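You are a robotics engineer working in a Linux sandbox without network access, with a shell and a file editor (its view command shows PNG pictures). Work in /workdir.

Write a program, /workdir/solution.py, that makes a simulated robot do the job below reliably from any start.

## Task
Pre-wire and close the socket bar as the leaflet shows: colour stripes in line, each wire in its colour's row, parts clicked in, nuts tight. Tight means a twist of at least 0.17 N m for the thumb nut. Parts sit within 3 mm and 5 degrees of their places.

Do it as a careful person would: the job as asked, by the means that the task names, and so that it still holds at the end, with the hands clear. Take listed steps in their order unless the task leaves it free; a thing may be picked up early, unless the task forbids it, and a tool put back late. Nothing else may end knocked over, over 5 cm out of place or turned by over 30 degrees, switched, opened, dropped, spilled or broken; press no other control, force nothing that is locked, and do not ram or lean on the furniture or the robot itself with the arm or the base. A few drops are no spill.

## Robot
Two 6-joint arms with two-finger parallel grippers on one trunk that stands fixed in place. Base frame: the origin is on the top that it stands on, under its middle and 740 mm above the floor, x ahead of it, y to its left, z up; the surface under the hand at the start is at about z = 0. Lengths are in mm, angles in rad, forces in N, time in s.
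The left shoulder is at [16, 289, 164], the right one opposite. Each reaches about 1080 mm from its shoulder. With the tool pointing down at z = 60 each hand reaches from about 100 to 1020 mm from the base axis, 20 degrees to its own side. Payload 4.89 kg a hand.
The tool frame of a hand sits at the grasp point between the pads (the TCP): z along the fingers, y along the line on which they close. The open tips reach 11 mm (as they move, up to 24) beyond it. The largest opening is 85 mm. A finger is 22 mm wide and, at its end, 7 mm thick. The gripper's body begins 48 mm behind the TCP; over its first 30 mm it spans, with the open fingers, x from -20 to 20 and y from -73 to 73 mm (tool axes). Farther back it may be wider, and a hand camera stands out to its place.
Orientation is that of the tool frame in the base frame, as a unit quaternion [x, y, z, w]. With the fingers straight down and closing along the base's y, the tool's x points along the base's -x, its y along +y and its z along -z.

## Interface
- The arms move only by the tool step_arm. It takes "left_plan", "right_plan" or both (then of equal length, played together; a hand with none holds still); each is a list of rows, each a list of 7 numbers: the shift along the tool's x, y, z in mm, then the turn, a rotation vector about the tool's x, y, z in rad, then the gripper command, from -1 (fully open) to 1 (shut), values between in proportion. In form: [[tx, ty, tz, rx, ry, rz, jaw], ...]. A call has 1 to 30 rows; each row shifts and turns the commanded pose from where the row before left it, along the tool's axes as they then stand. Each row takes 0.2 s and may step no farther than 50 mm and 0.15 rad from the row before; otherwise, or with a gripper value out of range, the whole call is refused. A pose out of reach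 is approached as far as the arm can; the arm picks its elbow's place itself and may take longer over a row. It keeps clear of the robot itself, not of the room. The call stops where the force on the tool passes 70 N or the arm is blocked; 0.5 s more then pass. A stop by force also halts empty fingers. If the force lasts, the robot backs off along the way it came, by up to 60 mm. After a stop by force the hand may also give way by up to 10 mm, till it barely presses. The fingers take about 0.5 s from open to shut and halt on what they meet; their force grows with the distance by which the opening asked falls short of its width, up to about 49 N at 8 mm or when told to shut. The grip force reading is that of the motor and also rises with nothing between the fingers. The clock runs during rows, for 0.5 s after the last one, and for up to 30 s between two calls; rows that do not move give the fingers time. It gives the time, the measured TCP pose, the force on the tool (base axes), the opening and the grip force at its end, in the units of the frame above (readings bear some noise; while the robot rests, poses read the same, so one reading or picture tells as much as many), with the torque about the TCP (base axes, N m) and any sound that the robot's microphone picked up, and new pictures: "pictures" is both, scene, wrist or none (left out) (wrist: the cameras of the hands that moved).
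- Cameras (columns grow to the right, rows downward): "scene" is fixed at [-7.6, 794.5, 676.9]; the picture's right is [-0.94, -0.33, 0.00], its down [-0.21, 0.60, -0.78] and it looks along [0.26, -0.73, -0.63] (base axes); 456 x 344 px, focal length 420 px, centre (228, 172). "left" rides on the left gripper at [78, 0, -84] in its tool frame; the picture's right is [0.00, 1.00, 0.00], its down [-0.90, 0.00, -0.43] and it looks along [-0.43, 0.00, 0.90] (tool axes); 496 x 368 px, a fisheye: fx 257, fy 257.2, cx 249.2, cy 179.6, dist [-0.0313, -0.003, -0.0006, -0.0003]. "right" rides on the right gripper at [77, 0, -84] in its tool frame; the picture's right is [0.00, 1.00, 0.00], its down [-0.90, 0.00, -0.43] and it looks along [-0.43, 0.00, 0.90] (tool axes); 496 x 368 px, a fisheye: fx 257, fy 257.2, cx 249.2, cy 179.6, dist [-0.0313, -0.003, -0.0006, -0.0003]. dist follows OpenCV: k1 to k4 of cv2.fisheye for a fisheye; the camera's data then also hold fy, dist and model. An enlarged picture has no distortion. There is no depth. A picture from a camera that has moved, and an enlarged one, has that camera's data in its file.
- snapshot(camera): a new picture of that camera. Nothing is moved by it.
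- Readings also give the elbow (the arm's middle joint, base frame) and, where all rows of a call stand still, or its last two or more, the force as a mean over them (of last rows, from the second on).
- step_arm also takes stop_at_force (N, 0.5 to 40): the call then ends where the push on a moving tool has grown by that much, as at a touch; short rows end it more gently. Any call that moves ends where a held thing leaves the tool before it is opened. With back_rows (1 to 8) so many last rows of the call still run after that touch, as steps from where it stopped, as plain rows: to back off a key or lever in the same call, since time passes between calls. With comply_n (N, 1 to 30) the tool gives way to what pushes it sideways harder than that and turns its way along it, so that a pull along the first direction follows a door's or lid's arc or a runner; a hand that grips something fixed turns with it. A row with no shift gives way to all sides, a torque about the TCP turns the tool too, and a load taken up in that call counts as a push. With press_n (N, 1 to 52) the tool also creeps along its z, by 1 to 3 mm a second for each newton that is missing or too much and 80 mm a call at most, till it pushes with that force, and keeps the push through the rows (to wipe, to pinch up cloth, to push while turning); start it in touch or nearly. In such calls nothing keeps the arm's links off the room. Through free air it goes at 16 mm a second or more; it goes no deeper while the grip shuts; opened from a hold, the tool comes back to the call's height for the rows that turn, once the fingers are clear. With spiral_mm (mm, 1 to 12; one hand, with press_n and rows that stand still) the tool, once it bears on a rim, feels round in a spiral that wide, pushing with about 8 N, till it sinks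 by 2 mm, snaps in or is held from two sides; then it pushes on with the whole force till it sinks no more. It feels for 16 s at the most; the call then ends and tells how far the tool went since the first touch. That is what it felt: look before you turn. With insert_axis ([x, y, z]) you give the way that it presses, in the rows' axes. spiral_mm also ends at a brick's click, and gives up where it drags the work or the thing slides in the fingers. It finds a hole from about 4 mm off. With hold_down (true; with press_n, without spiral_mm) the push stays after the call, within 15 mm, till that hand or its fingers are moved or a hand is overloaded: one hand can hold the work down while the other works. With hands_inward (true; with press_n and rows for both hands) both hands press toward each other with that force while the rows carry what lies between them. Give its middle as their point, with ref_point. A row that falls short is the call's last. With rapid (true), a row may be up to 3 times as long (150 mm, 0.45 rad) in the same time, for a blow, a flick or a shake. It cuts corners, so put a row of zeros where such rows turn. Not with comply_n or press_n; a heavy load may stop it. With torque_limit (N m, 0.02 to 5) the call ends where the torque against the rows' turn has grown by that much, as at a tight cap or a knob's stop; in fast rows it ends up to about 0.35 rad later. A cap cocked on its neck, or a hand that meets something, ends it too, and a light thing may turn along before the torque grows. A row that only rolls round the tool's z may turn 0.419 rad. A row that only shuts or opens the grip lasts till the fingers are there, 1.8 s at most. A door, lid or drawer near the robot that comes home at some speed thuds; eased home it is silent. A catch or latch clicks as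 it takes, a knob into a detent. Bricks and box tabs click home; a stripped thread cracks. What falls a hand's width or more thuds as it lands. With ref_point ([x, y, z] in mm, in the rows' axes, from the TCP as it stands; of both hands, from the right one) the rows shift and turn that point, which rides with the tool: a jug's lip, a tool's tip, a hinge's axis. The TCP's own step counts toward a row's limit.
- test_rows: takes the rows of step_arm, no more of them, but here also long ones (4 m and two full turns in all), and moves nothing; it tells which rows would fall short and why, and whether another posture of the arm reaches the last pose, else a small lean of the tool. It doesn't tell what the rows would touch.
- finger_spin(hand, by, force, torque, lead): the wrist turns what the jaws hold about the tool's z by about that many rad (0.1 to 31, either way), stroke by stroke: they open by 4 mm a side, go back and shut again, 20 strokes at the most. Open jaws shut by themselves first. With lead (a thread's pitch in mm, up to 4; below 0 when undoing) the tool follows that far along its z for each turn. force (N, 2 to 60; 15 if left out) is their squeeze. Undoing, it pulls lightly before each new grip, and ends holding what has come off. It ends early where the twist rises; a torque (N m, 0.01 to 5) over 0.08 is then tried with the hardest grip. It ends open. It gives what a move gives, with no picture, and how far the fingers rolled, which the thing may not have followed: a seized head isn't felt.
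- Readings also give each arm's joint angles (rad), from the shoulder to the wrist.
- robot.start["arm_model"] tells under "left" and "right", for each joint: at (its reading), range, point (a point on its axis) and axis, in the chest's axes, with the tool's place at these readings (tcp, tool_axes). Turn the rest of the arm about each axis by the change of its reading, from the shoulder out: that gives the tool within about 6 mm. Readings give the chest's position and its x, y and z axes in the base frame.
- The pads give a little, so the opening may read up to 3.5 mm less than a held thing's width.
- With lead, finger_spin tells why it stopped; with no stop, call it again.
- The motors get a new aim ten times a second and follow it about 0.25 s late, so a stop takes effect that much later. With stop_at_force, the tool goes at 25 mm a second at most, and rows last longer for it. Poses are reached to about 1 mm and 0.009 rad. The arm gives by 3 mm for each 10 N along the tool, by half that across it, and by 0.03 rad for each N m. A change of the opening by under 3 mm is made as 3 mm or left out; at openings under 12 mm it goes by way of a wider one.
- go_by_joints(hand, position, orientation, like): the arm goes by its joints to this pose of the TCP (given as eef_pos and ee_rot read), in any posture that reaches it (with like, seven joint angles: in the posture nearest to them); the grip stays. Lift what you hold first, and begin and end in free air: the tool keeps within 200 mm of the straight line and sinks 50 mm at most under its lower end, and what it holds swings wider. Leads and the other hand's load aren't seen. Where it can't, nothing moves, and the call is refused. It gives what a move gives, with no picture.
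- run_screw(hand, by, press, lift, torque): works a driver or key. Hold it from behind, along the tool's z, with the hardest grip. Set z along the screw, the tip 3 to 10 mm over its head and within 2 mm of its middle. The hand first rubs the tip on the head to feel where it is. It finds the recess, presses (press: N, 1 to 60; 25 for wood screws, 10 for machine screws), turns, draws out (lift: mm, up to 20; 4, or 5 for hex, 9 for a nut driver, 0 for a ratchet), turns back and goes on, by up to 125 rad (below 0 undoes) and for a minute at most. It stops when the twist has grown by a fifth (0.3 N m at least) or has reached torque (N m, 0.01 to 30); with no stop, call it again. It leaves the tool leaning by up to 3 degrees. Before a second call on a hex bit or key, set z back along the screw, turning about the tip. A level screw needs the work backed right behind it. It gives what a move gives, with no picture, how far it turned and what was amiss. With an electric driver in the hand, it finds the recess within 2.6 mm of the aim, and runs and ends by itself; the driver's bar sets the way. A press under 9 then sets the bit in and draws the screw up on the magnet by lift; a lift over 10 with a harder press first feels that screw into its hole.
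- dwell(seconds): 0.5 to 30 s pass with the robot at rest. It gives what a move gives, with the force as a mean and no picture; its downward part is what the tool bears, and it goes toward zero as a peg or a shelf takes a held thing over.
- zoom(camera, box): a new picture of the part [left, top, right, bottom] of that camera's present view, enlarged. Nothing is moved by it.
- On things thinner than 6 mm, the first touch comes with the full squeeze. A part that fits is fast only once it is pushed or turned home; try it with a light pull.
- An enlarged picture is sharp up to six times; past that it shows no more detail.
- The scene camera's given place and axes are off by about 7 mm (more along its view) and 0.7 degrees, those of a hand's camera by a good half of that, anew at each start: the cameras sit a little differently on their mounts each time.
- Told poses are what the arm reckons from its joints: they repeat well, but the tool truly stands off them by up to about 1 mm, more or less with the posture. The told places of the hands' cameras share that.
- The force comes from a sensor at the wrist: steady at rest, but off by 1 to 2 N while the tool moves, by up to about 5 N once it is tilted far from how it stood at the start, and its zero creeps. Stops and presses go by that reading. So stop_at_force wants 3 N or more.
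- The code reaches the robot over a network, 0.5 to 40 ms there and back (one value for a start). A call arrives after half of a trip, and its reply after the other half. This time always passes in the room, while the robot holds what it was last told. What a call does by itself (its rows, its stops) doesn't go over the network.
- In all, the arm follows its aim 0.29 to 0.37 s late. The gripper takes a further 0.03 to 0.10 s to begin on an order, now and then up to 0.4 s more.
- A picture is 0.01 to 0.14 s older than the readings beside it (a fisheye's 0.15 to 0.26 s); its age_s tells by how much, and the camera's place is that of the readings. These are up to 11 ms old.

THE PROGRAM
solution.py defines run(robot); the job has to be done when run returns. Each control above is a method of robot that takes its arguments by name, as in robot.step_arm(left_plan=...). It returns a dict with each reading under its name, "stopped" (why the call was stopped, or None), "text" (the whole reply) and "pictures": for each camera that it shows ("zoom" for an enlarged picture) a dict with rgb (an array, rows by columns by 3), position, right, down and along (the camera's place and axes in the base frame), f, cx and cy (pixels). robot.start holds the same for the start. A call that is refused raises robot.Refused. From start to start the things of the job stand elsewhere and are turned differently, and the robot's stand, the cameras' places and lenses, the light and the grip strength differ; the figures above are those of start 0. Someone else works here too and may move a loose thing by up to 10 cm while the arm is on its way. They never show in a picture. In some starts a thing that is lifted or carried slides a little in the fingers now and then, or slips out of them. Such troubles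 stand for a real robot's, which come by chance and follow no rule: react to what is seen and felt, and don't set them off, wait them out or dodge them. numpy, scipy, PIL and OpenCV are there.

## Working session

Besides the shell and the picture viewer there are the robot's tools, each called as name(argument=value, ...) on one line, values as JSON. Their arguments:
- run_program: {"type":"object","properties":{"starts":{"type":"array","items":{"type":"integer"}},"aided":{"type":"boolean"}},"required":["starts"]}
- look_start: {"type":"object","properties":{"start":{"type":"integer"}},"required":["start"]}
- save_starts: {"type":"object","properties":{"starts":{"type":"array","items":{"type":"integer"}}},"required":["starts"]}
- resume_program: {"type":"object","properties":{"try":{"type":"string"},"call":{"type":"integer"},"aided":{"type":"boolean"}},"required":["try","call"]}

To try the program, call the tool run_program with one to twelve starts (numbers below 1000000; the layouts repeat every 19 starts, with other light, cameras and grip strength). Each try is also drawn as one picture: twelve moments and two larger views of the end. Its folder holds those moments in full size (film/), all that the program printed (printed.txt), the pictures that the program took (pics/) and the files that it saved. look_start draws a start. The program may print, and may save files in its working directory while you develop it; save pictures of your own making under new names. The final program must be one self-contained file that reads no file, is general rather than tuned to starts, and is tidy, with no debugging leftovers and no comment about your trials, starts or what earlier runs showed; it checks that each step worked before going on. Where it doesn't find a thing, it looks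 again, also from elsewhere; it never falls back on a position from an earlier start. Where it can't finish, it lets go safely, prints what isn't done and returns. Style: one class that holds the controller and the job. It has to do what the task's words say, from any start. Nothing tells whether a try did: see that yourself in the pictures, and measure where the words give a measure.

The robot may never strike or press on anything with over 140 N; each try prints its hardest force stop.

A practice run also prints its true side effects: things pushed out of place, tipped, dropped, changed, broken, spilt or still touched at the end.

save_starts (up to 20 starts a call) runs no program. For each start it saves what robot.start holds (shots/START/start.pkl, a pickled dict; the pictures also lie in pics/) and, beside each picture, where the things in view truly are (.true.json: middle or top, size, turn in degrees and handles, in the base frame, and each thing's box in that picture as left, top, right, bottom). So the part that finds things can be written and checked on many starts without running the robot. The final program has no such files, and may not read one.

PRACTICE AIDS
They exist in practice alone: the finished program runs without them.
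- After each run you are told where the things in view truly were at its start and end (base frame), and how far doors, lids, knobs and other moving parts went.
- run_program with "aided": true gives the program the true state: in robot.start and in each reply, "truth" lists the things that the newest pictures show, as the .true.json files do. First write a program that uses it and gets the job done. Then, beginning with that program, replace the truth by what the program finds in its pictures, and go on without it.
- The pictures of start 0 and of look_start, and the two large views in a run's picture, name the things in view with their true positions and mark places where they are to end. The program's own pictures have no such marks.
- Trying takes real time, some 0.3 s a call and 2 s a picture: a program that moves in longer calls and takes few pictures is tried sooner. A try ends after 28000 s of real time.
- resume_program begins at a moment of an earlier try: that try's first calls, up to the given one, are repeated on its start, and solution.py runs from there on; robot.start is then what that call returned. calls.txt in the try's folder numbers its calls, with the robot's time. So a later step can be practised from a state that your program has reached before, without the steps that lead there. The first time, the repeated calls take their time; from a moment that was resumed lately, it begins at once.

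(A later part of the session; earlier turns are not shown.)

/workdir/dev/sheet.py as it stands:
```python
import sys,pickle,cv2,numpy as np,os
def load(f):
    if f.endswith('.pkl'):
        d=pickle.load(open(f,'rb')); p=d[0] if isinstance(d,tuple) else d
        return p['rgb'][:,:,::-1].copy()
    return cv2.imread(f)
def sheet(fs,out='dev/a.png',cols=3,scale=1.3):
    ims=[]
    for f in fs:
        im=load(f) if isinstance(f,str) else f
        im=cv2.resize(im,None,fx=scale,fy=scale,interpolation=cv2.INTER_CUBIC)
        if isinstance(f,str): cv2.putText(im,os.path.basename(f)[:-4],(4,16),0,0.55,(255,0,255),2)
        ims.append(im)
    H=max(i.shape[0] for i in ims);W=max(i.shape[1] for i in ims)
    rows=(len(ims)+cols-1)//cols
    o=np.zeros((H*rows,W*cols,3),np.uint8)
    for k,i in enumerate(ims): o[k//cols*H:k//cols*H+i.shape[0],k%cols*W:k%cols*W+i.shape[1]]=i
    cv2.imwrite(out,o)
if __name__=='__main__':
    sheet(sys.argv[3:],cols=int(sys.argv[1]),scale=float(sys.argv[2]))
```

View /workdir/dev/a.png

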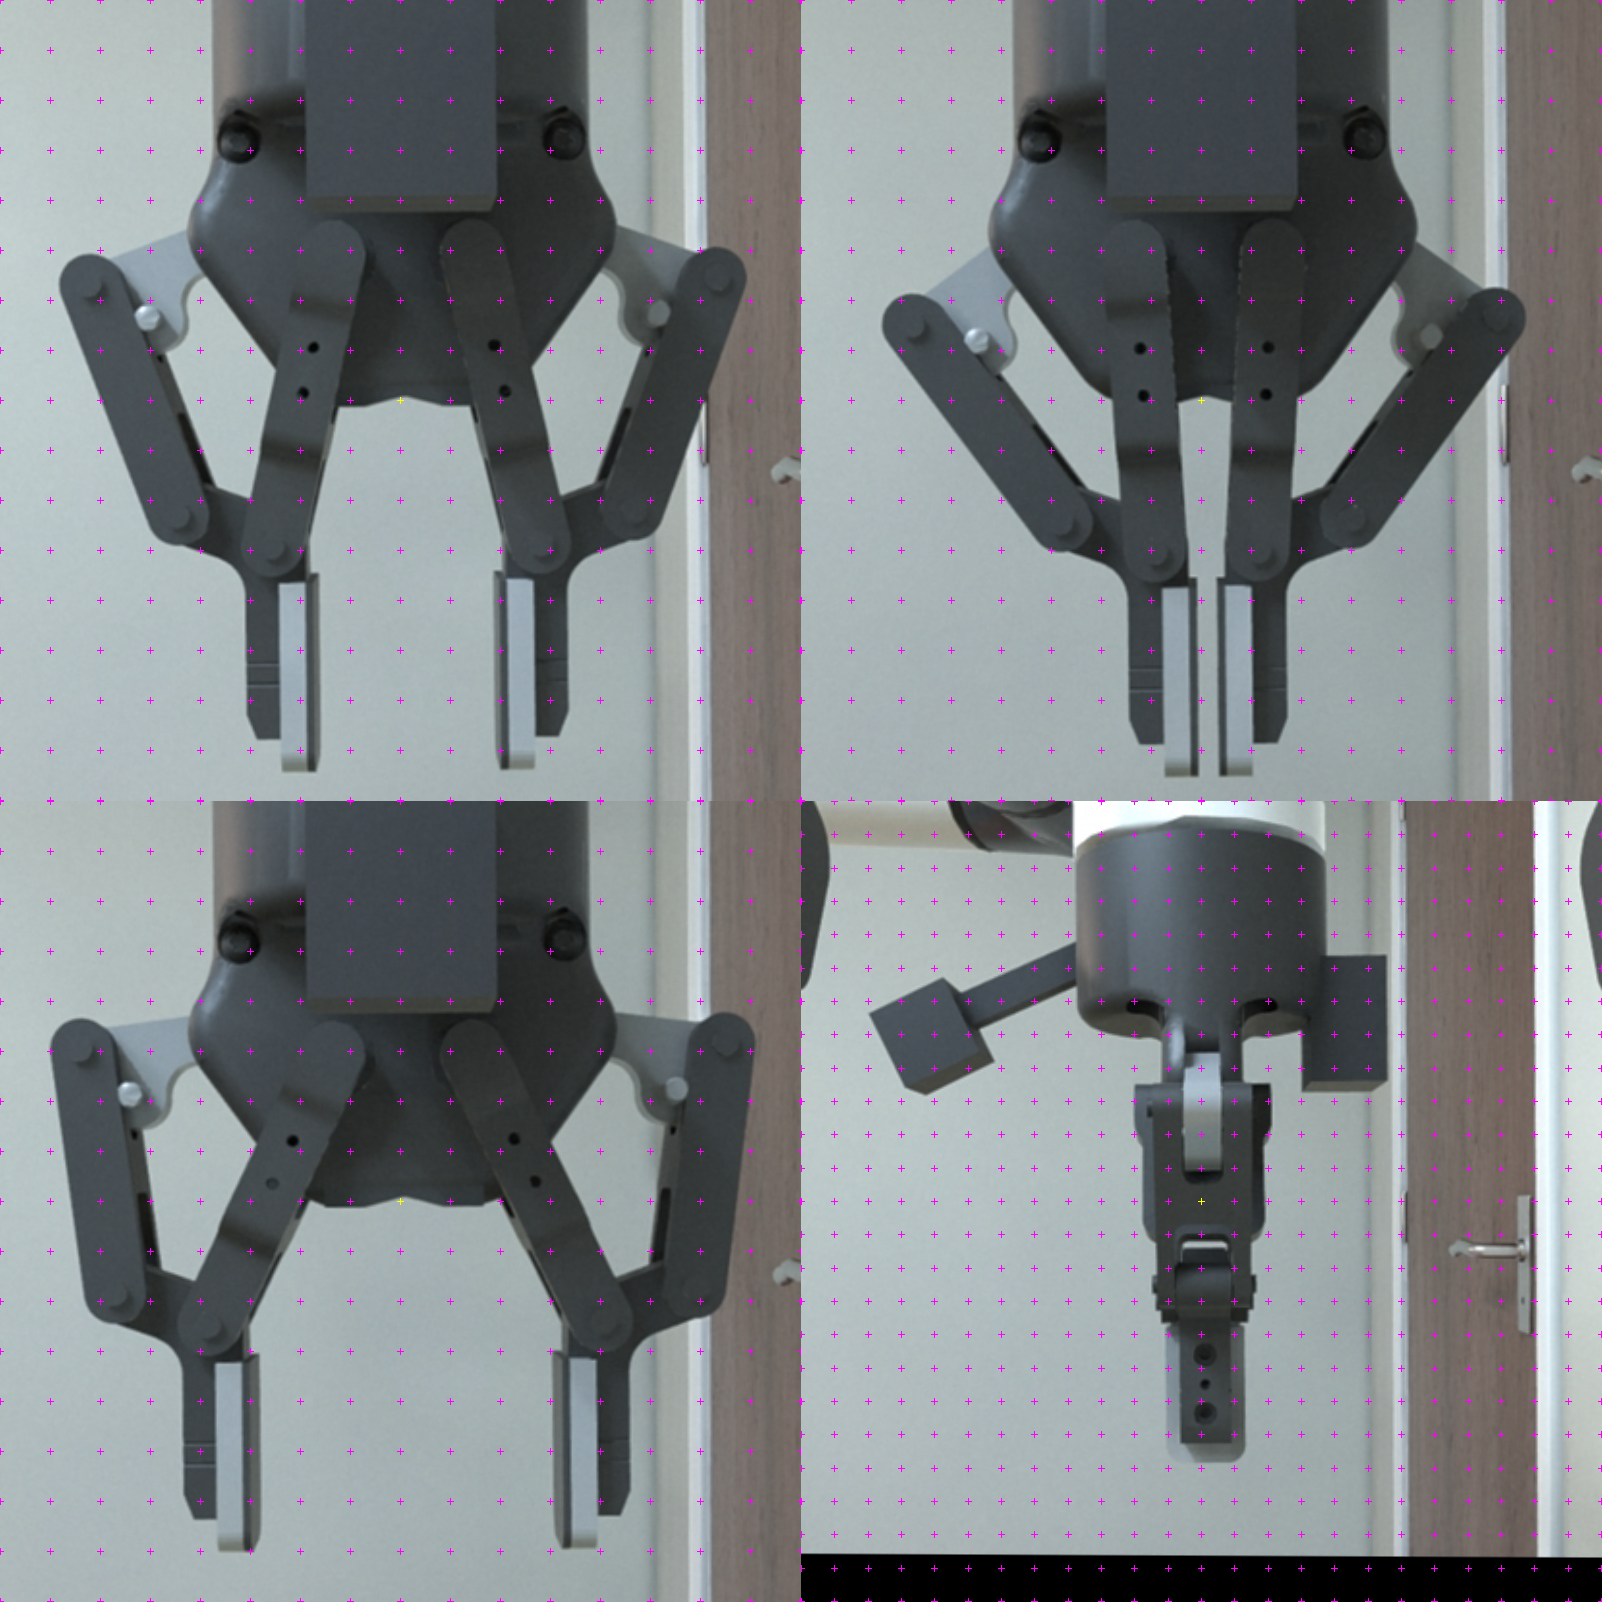

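```bash
cd /workdir && ls && cat mk && cat src/a_geom.py && cat src/b_ctrl.py
```

```text
dev
mk
pics
runs
shots
solution.py
src
start0
#!/bin/bash
cd /workdir; cat src/[a-y]_*.py dev/dbg.py dev/$1.py > solution.py; python3 -c "import ast;ast.parse(open('solution.py').read())"
"""Assembles the socket bar: modules, link wires, tail wires, back cover, cable bush, thumb nuts.

Lengths are in mm and poses are 4x4 matrices. Every part has its x axis along the bar, toward the
end with the colour patches, and its z axis up; the red row then lies at +y.
"""
import cv2
import numpy as np
from scipy.optimize import least_squares
from scipy.spatial.transform import Rotation

HANDS = ("left", "right")
OTHER = {"left": "right", "right": "left"}
SIDE = {"left": -1, "right": 1}
WRIST_OFFSET = 134.0
CLEAR_HEIGHT = 150.0
STIFFNESS = 3.0
ROWS = {"red": 15.0, "green": 0.0, "blue": -15.0}
MAT_TOP = 8.0
PLATE_TOP = 20.0
PATCH_X = 105.5
WINDOWS_X = (72.0, 24.0, -24.0, -72.0)
STUD_X = 122.0
STUD_HEIGHT = 54.0
MODULE_HEIGHT = 26.0
HOLE_X = 12.0
WIRE_RADIUS = 1.65
CORE_RADIUS = 0.87
CORE_LENGTH = 10.0
LINK_HEIGHT = 28.7
BEND_RADIUS = 5.0


# ---------------------------------------------------------------- geometry

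def pose(position=(0, 0, 0), rotvec=(0, 0, 0)):
    result = np.eye(4)
    result[:3, :3] = Rotation.from_rotvec(rotvec).as_matrix()
    result[:3, 3] = position
    return result


def shift(x=0.0, y=0.0, z=0.0):
    return pose((x, y, z))


def upright(position, yaw):
    return pose(position, (0, 0, yaw))


def pointing_down(position, yaw=0.0, pitch=0.0):
    """Tool pose with the fingers down; its camera stands behind it, as seen along yaw."""
    return upright(position, yaw) @ pose(rotvec=(0, np.pi + pitch, 0))


def transform(frame, points):
    return np.asarray(points, float) @ frame[:3, :3].T + frame[:3, 3]


def rotvec_of(frame):
    return Rotation.from_matrix(frame[:3, :3]).as_rotvec()


def yaw_of(frame):
    return np.arctan2(frame[1, 0], frame[0, 0])


def tilt_of(frame):
    return np.arccos(np.clip(frame[2, 2], -1, 1))


def wrap(angle):
    return (angle + np.pi) % (2 * np.pi) - np.pi


def unit(vectors):
    return vectors / np.linalg.norm(vectors, axis=-1, keepdims=True)


def tip_reach(opening):
    """How far the finger tips stand beyond the TCP."""
    return np.sqrt(57.0 ** 2 - (opening / 2 - 6.2) ** 2) - 33.0


inv = np.linalg.inv


# ---------------------------------------------------------------- cameras

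def camera_pose(picture):
    result = shift(*picture["position"])
    axes = np.column_stack([picture["right"], picture["down"], picture["along"]])
    result[:3, :3] = Rotation.from_matrix(axes).as_matrix()
    return result


def project(view, points):
    """Pixels of base points in a view, a picture with its true camera pose under 'pose'."""
    x, y, z = np.moveaxis(transform(inv(view["pose"]), points), -1, 0)
    if view.get("model") == "fisheye":
        radius = np.hypot(x, y) + 1e-9
        angle = np.arctan2(radius, z)
        bent = angle * (1 + sum(k * angle ** (2 * i + 2) for i, k in enumerate(view["dist"])))
        x, y = x * bent / radius, y * bent / radius
    else:
        x, y = x / np.maximum(z, 1), y / np.maximum(z, 1)
    return np.stack([view["cx"] - 0.5 + view["f"] * x,
                     view["cy"] - 0.5 + view.get("fy", view["f"]) * y], -1)


def sample(image, pixels):
    pixels = pixels.astype(np.float32)
    return cv2.remap(image, pixels[..., 0], pixels[..., 1], cv2.INTER_LINEAR)


def inside(view, pixels, margin=2):
    size = np.array(view["rgb"].shape[1::-1])
    return np.all((pixels > margin) & (pixels < size - 1 - margin), -1)


def rectify(view, plane, half_size, cell):
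    """The view laid flat on a plane's xy, with the plane coordinates of every cell."""
    xs, ys = (np.arange(-half, half + cell / 2, cell) for half in half_size)
    grid = np.stack(np.meshgrid(xs, ys, [0.0]), -1)[:, :, 0]
    return sample(view["rgb"], project(view, transform(plane, grid))).astype(np.float32), grid


def colour_strength(image, colour):
    red, green, blue = np.moveaxis(np.log(image.astype(np.float32) + 12), -1, 0)
    if colour == "red":
        return (red - np.maximum(green, blue)) / 0.38
    if colour == "blue":
        return np.minimum((blue - red) / 0.62, (blue - green) / 0.18)
    return np.minimum((green - red) / 0.55, (green - blue) / 0.12)


def blobs(mask, grid, smallest, largest):
    """The cells, in plane coordinates, of every patch of the mask whose area is within limits."""
    count, labels, stats, _ = cv2.connectedComponentsWithStats(mask.astype(np.uint8))
    area = stats[:, cv2.CC_STAT_AREA] * (grid[0, 1, 0] - grid[0, 0, 0]) ** 2
    return [grid[labels == i] for i in range(1, count) if smallest <= area[i] <= largest]


# ---------------------------------------------------------------- outlines and their fit
# An outline is an array of rows: a point, the edge's direction there, and a signed radius that is
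# zero for a sharp edge and otherwise stands for one flank of a round rod.

def line(start, end, radius=0.0, gap=1.0):
    start, end = np.array(start, float), np.array(end, float)
    count = max(2, int(np.linalg.norm(end - start) / gap))
    points = np.linspace(start, end, count)
    flanks = (radius, -radius) if radius else (0.0,)
    return np.vstack([np.c_[points, np.tile([*unit(end - start), r], (count, 1))] for r in flanks])


def circle(x, y, z, radius, count=16, start=0.0, end=2 * np.pi):
    angle = start + (np.arange(count) + 0.5) * (end - start) / count
    cos, sin, zero = np.cos(angle), np.sin(angle), np.zeros(count)
    return np.c_[x + radius * cos, y + radius * sin, zero + z, -sin, cos, zero, zero]


def rectangle(x, y, z, length, width, corner=1.5, gap=1.0):
    a, b = length / 2, width / 2
    return np.vstack([line((x - a + corner, y + s * b, z), (x + a - corner, y + s * b, z), gap=gap)
                      for s in (1, -1)] +
                     [line((x + s * a, y - b + corner, z), (x + s * a, y + b - corner, z), gap=gap)
                      for s in (1, -1)])


def outline_points(view, outline, frame):
    points = transform(frame, outline[:, :3])
    along = outline[:, 3:6] @ frame[:3, :3].T
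    across = unit(np.cross(along, points - view["pose"][:3, 3]))
    return points + across * outline[:, 6:], along, across


def find_edges(view, outline, frame, reach):
    """For each outline point: the nearby edge's pixel, its normal in pixels a mm, and its worth."""
    points, along, across = outline_points(view, outline, frame)
    pixels = project(view, points)
    tangent = unit(project(view, points + 0.1 * along) - pixels)
    normal = tangent[:, ::-1] * (1, -1)
    normal *= np.abs(np.sum((project(view, points + across) - pixels) * normal, 1, keepdims=True))
    scale = np.median(np.linalg.norm(normal, axis=1))
    step = 0.7 / scale
    offsets = np.arange(-int(reach / step) - 3, int(reach / step) + 4) * step
    if "smooth" not in view:
        view["smooth"] = cv2.GaussianBlur(np.sqrt(view["rgb"].astype(np.float32) + 8), (0, 0), 1.0)
    profile = sample(view["smooth"], pixels[:, None] + offsets[:, None] * normal[:, None])
    slope = np.linalg.norm(profile[:, 2:] - profile[:, :-2], axis=2)
    offsets = offsets[1:-1]
    peaks = (slope[:, 1:-1] >= slope[:, :-2]) & (slope[:, 1:-1] > slope[:, 2:])
    merit = np.sqrt(slope[:, 1:-1]) * peaks * np.exp(-0.7 * (offsets[1:-1] / reach) ** 2)
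    best, index = merit.argmax(1) + 1, np.arange(len(points))
    before, peak, after = slope[index, best - 1], slope[index, best], slope[index, best + 1]
    found = offsets[best] + step * 0.5 * (after - before) / (2 * peak - before - after + 1e-6)
    worth = np.clip(peak / 0.5, 0, 1) * (peak > 0.1) * (merit.max(1) > 0)
    worth *= inside(view, pixels, reach * scale + 2)
    return pixels + np.clip(found, -2 * reach, 2 * reach)[:, None] * normal, normal, worth


def edge_errors(view, outline, frame, edges):
    pixels, normal, _ = edges
    miss = project(view, outline_points(view, outline, frame)[0]) - pixels
    return np.sum(miss * normal, 1) / np.sum(normal ** 2, 1)


FREE = (20, 20, 20, 0.5, 0.5, 0.5)
FLAT = (20, 20, 0.001, 1e-5, 1e-5, 0.5)
LEVEL = (20, 20, 20, 1e-5, 1e-5, 0.5)


def fit(views, outline, guess, slack=FREE, reaches=(2.0, 1.0, 0.5)):
    """Pose near guess at which the outline lies on the views' edges, and the share that does.

    slack tells how far the pose may well differ from guess, along and about guess's own axes.
    """
    slack, change = np.array(slack, float), np.zeros(6)

    def placed(values):
        return guess @ pose(*(values * slack).reshape(2, 3))

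    for reach in reaches:
        edges = [find_edges(view, outline, placed(change), reach) for view in views]
        for width in (reach / 2, reach / 5):
            weights = [e[2] / np.hypot(1, edge_errors(v, outline, placed(change), e) / width)
                       for v, e in zip(views, edges)] if width < reach / 2 else [e[2] for e in edges]

            def errors(values):
                return np.concatenate([edge_errors(v, outline, placed(values), e) * w
                                       for v, e, w in zip(views, edges, weights)] + [0.3 * values])

            change = least_squares(errors, change, loss="cauchy", f_scale=width, max_nfev=8,
                                   x_scale="jac").x
    matched = [(np.abs(edge_errors(v, outline, placed(change), e)) < 0.3) & (e[2] > 0)
               for v, e in zip(views, edges)]
    return placed(change), float(np.mean(matched))


PATCHES = np.vstack([rectangle(PATCH_X, y, 0, 14, 9) for y in ROWS.values()])
MODULE = np.vstack([rectangle(0, y, 0, 15, 7) for y in ROWS.values()] +
                   [circle(x, y, 0, 3.05) for y in ROWS.values() for x in (HOLE_X, -HOLE_X)])


def wire_end(x):
    """A stripped end with its tip at z = 0, seen from above and from +y."""
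    return np.vstack([line((x, 0, 1.2), (x, 0, 5.5), CORE_RADIUS, 0.4),
                      line((x - 0.2, 0, CORE_RADIUS), (x + 0.2, 0, CORE_RADIUS), CORE_RADIUS, 0.08)[:5],
                      circle(x, 0, CORE_LENGTH, WIRE_RADIUS, 8, 0.7, np.pi - 0.7)])


def link_outline():
    """The insulated part of a link whose tips are at z = 0."""
    straight, bend = HOLE_X - BEND_RADIUS, LINK_HEIGHT - BEND_RADIUS
    parts = [line((-straight, 0, LINK_HEIGHT), (straight, 0, LINK_HEIGHT), WIRE_RADIUS, 0.7)]
    angle = np.linspace(0.1, np.pi / 2 - 0.1, 8)
    sin, cos, zero = np.sin(angle), np.cos(angle), np.zeros(8)
    for s in (1, -1):
        parts.append(line((s * HOLE_X, 0, CORE_LENGTH + 1.5), (s * HOLE_X, 0, bend), WIRE_RADIUS))
        parts += [np.c_[s * (straight + BEND_RADIUS * sin), zero, bend + BEND_RADIUS * cos,
                        s * cos, zero, -sin, zero + r] for r in (WIRE_RADIUS, -WIRE_RADIUS)]
    return np.vstack(parts)


LINK = link_outline()
HELD_LINK = np.vstack([LINK, wire_end(HOLE_X), wire_end(-HOLE_X)])


def find_stripes(view, plane, half_size, cell):
    """Poses on a plane of every red, green and blue triple of stripes or patches."""
    image, grid = rectify(view, plane, half_size, cell)
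    reds, blues = ([cells.mean(0) for cells in blobs(colour_strength(image, c) > 1, grid, 30, 260)]
                   for c in ("red", "blue"))
    found = []
    for red in reds:
        for blue in blues:
            middle, across = (red + blue) / 2, red - blue
            between = sample(view["rgb"], project(view, transform(plane, [[middle]])))
            if 22 < np.linalg.norm(across) < 38 and colour_strength(between, "green").item() > 0.5:
                found.append(plane @ upright(middle, np.arctan2(-across[0], across[1])))
    return found


class Failed(Exception):
    """A step could not be done."""


class SocketBarJob:
    def __init__(self, robot):
        self.robot = robot
        self.state = robot.start
        self.aim = {hand: self.tool(hand) for hand in HANDS}
        self.opening = {hand: self.state[f"{hand}_opening"] for hand in HANDS}
        self.lens = {hand: dict(robot.start["pictures"][hand]) for hand in HANDS}
        self.picture_size = {h: np.array(self.lens[h].pop("rgb").shape[1::-1]) for h in HANDS}
        self.told_mount = {h: inv(self.tool(h)) @ camera_pose(self.lens[h]) for h in HANDS}
        self.mount = dict(self.told_mount)
        self.base = {h: np.array(robot.start["arm_model"][h]["point"][0][:2]) for h in HANDS}
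        self.tucked = None

    # ------------------------------------------------------------ motion

    def tool(self, hand):
        turn = Rotation.from_quat(self.state[f"{hand}_ee_rot"]).as_rotvec()
        return pose(self.state[f"{hand}_eef_pos"], turn)

    def force(self, hand):
        return np.array(self.state[f"{hand}_ft_force"])

    def rows(self, hand, path, step=45.0, turn=0.14):
        """Rows that lead the commanded pose straight through the poses of path."""
        jaw = float(np.clip(1 - self.opening[hand] / 42.5, -1, 1))
        rows, here = [], self.aim[hand]
        for goal in path:
            way, spin = goal[:3, 3] - here[:3, 3], rotvec_of(inv(here) @ goal)
            count = int(max(np.linalg.norm(way) / step, np.linalg.norm(spin) / turn)) + 1
            for i in range(count):
                axes = (here @ pose(rotvec=spin * i / count))[:3, :3]
                rows.append([*(way @ axes / count).tolist(), *(spin / count).tolist(), jaw])
            here = goal
        return rows

    def move(self, hand, *path, opening=None, step=45.0, turn=0.14, rest=0, **options):
        """Runs through path and returns why the arm was stopped, or None."""
        if opening is not None:
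            self.opening[hand] = opening
        path = path or (self.aim[hand],)
        rows = self.rows(hand, [*path] + [path[-1]] * rest, step, turn)
        for first in range(0, len(rows), 30):
            self.state = self.robot.step_arm(**{f"{hand}_plan": rows[first:first + 30]}, **options)
            if self.state["stopped"]:
                break
        self.aim[hand] = path[-1]
        if self.state["stopped"] or "press_n" in options or "out of reach" in self.state["text"]:
            self.aim[hand] = self.tool(hand) @ shift(z=self.load(hand) / STIFFNESS)
        return self.state["stopped"]

    def settle(self, hand, goal, within=0.35):
        """Closes the last gap between the measured pose and goal, in free air."""
        for _ in range(4):
            miss = inv(goal) @ self.tool(hand)
            if np.linalg.norm(miss[:3, 3]) < within and np.linalg.norm(rotvec_of(miss)) < 0.005:
                break
            self.aim[hand] = self.aim[hand] @ pose(0.8 * miss[:3, 3], 0.8 * rotvec_of(miss))
            self.move(hand, goal, rest=1)

    def load(self, hand):
        """The force with which the tool pushes along its fingers."""
        return float(-self.force(hand) @ self.tool(hand)[:3, 2])

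    def bearing(self, hand, position):
        """Direction in which the arm points with its tool at a position."""
        x, y = position[:2] - self.base[hand]
        return np.arctan2(y, x) - SIDE[hand] * np.arcsin(min(1, WRIST_OFFSET / np.hypot(x, y)))

    def route(self, hand, start, goal, height):
        """Poses from start to goal by way of a safe height, within the turn of the wrist."""
        ends = []
        for end in (start, goal):
            out = end[:2, 3] - self.base[hand]
            place = self.base[hand] + unit(out) * np.clip(np.linalg.norm(out), 245, 840)
            bearing = self.bearing(hand, place)
            yaw = np.arctan2(-end[0, 1], end[1, 1])
            lean = rotvec_of(inv(pointing_down((0, 0, 0), yaw)) @ end)
            ends.append(np.r_[place, max(height, end[2, 3]), bearing + wrap(yaw - bearing), lean])
        path = []
        for values in np.linspace(*ends, 5):
            out = values[:2] - self.base[hand]
            values[:2] = self.base[hand] + unit(out) * max(np.linalg.norm(out), 245)
            path.append(pointing_down(values[:3], values[3]) @ pose(rotvec=values[4:]))
        return path + [goal]

    def swing(self, hand, bearing):
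        """Turns the folded arm about its base."""
        here = self.bearing(hand, self.aim[hand][:3, 3])
        folded = pointing_down((220, WRIST_OFFSET * SIDE[hand], 350))
        path = [upright((*self.base[hand], 0), b) @ folded for b in np.linspace(here, bearing, 6)]
        self.move(hand, *self.route(hand, self.aim[hand], path[0], 350), *path[1:])

    def take_over(self, hand):
        """Tucks the other arm away behind the bench and brings this one out."""
        other = OTHER[hand]
        if self.tucked != other:
            self.swing(other, 1.5 * SIDE[other])
            if self.tucked == hand:
                self.swing(hand, -0.1 * SIDE[hand])
            self.tucked = other

    def travel(self, hand, goal, *then, height=CLEAR_HEIGHT, **options):
        path = self.route(hand, self.aim[hand], goal, height) + list(then)
        return self.move(hand, *path, **options)

    # ------------------------------------------------------------ pictures

    def view_of(self, hand, picture):
        tool = camera_pose(picture) @ inv(self.told_mount[hand])
        return {**picture, "tool": tool, "pose": tool @ self.mount[hand]}

    def snapshot(self, hand):
        return self.view_of(hand, self.robot.snapshot(camera=hand)["pictures"][hand])

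    def zoom(self, hand, point, radius):
        """An enlarged view of a ball around a point."""
        lens = {**self.lens[hand], "pose": self.tool(hand) @ self.mount[hand]}
        size = self.picture_size[hand]
        half = np.clip(lens["f"] * radius / np.linalg.norm(point - lens["pose"][:3, 3]), 20, 170)
        middle = np.clip(project(lens, point), half, size - half)
        box = [int(round(v)) for v in (*(middle - half), *(middle + half))]
        return self.view_of(hand, self.robot.zoom(camera=hand, box=box)["pictures"]["zoom"])

    def viewpoint(self, hand, point, distance, yaw=0.0, pitch=0.0):
        """Tool pose at which the camera looks straight at a point."""
        tool = pointing_down((0, 0, 0), yaw, pitch)
        return shift(*(point - transform(tool @ self.mount[hand], (0, 0, distance)))) @ tool
```

```bash
cd /workdir && cat dev/dbg.py && cat dev/sv.py && cat dev/vis.py && cat dev/truth.py && ls dev && ls tries 2>/dev/null | head -50; nproc; free -g
```

```text
import pickle, time, sys, traceback
np.set_printoptions(precision=2,suppress=True,linewidth=170)
def desc(T): return f"{T[:3,3]} yaw {np.degrees(yaw_of(T)):.2f} tilt {np.degrees(tilt_of(T)):.2f}"
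class Spy:
    """logs every call to log.txt"""
    def __init__(s,robot):
        s._r=robot; s.start=robot.start; s.Refused=robot.Refused; s.n=0; s.log=open('log.txt','w',buffering=1)
    def __getattr__(s,name):
        f=getattr(s._r,name)
        def call(**k):
            r=f(**k); s.n+=1
            if name in('zoom','snapshot','test_rows'): return r
            hs=[h for h in HANDS if h+'_plan' in k or k.get('hand')==h] or HANDS
            known=('time','chest','head','left_','right_','left joints','right joints','stopped','pictures')
            extra=[l for l in r['text'].split('\n') if not l.startswith(known)]
            opts={a:b for a,b in k.items() if not a.endswith('_plan') and a!='hand'}
            for h in hs:
                q=Rotation.from_quat(r[h+'_ee_rot']).as_matrix()
                print(f"#{s.n} {r['time']:.0f}s {name[:6]} {h[0]} {r[h+'_eef_pos']} y{np.degrees(np.arctan2(-q[1,0],-q[0,0])):.1f} t{np.degrees(np.arccos(min(1,-q[2,2]))):.1f} F{r[h+'_ft_force']} o{r[h+'_opening']} g{r[h+'_grip_force']}",opts or '',r['stopped'] or '',*extra,file=s.log)
            return r
        return call
class Dbg(SocketBarJob):
    def say(s,*a): print('  ',*[desc(x) if isinstance(x,np.ndarray) and x.shape==(4,4) else x for x in a],file=s.robot.log)
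    def view_of(s,hand,picture):
        v=super().view_of(hand,picture)
        d=dict(v); d['rgb']=cv2.imencode('.png',v['rgb'])[1]; d['hand']=hand; d['mount']=s.mount[hand]
        pickle.dump(d,open(f'v{s.robot.n:04d}.pkl','wb')); return v
    def oldcal(s):
        for h,x in dict(left=[-9.5963,-3.943,1.6217,-0.0026,0.0088,-0.0003],right=[2.5736,-0.4576,-0.6469,0.0008,0.0021,-0.0086]).items():
            M=s.told_mount[h].copy(); M[:3,3]+=x[:3]; M[:3,:3]=Rotation.from_rotvec(x[3:]).as_matrix()@M[:3,:3]; s.mount[h]=M
    def save(s):
        d={k:v for k,v in s.__dict__.items() if k not in('robot','state')}
        with open('states.pkl','ab') as f: pickle.dump((s.robot.n,d),f)
    def move(s,*a,**k):
        r=super().move(*a,**k); s.save(); return r
    @classmethod
    def restore(cls,robot,run,n):
        import glob
        s=cls.__new__(cls); f=open(glob.glob(f'/workdir/runs/{run:03d}_*/states.pkl')[0],'rb')
        while True:
            try: m,d=pickle.load(f)
            except EOFError: break
            if m>n: break
            s.__dict__.update(d)
        s.state=robot.start; s.robot=Spy(robot); s.robot.n=n; return s
    @classmethod
    def afresh(cls,robot,start,n,tucked):
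        class R: pass
        r=R(); r.start=pickle.load(open(f'/workdir/shots/{start}/start.pkl','rb'))
        s=cls(r); s.robot=Spy(robot); s.robot.n=n; s.state=robot.start; s.tucked=tucked
        s.aim={h:s.tool(h) for h in HANDS}; s.opening={h:s.state[f'{h}_opening'] for h in HANDS}; s.oldcal(); return s
import sys; sys.path.insert(0,'dev')
from vis import *
import glob
def L(run,n):
    d=glob.glob(f'runs/{int(run):03d}_*')[0]
    v=pickle.load(open(f'{d}/v{int(n):04d}.pkl','rb')); v['rgb']=cv2.imdecode(v['rgb'],1); return v
def nums(run): return sorted(int(f[-8:-4]) for f in glob.glob(f'runs/{int(run):03d}_*/v[0-9]*.pkl'))
def lab(v,t):
    im=v['rgb'][:,:,::-1].copy() if isinstance(v,dict) else v; cv2.putText(im,str(t),(4,22),0,.8,(255,0,255),2); return im
if __name__=='__main__':
    run,cols,scale=sys.argv[1],int(sys.argv[2]),float(sys.argv[3]); ns=[]
    for a in sys.argv[4:] or ['0-9999']:
        lo,hi=(a.split('-')*2)[:2]; ns+=[n for n in nums(run) if int(lo)<=n<=int(hi)]
    sheet([lab(L(run,n),n) for n in ns],cols=cols,scale=scale)
def gridded(v,plane,half,cell=.08,tick=5):
    im,g=rectify(v,plane,half,cell); im=im[::-1,:,::-1].astype(np.uint8).copy(); H=im.shape[0]
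    for x in np.arange(-(half[0]//tick)*tick,half[0]+.1,tick):
        for y in np.arange(-(half[1]//tick)*tick,half[1]+.1,tick):
            cv2.drawMarker(im,(int(round((x+half[0])/cell)),H-1-int(round((y+half[1])/cell))),(255,0,255) if x or y else (0,255,255),0,7)
    return im
import sys,pickle; sys.path.insert(0,'dev'); sys.path.insert(0,'src')
from a_geom import *
from sheet import sheet
np.set_printoptions(precision=2,suppress=True,linewidth=170)
def oldview(f,h):
    import meas
    q=meas.load(f,h); q['pose']=camera_pose(q); q['cx']+=.5; q['cy']+=.5; return q
def draw(v,outline,T,s=2,col=(255,0,255),im=None):
    if im is None: im=cv2.resize(v['rgb'][:,:,::-1],None,fx=s,fy=s,interpolation=cv2.INTER_CUBIC)
    for u in project(v,outline_points(v,outline,T)[0]):
        if np.all(np.abs(u)<5000): cv2.circle(im,(int((u[0]+.5)*s),int((u[1]+.5)*s)),1,col,-1)
    return im
def desc(T): return f"{T[:3,3]} yaw {np.degrees(yaw_of(T)):.2f} tilt {np.degrees(tilt_of(T)):.2f}"
import json
for i in range(19):
    T={}
    for c in ['scene','left','right']:
        for t in json.load(open(f'shots/{i}/pics/000_{c}.true.json'))['things']:
            T[(t['name'],tuple(t['centre']))]=t
    print(i)
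    for k,t in T.items():
        if 'link' in k[0] and 'green' not in k[0]: continue
        print('   ',t['name'],t['centre'],t['size'],t['yaw'],t['tilt'],{a:b for a,b in t.items() if a not in('name','centre','size','yaw','tilt','box')})
a.png
ba.py
base.py
cal_left.pkl
cal_right.pkl
col1.py
dbg.py
link1.py
m1.png
m2.png
meas.py
mont.py
sheet.py
sv.py
t1.py
t2.py
t3.py
t4.py
truth.py
vis.py
2
               total        used        free      shared  buff/cache   available
Mem:               3           0           3           0           0           3
Swap:              0           0           0
```

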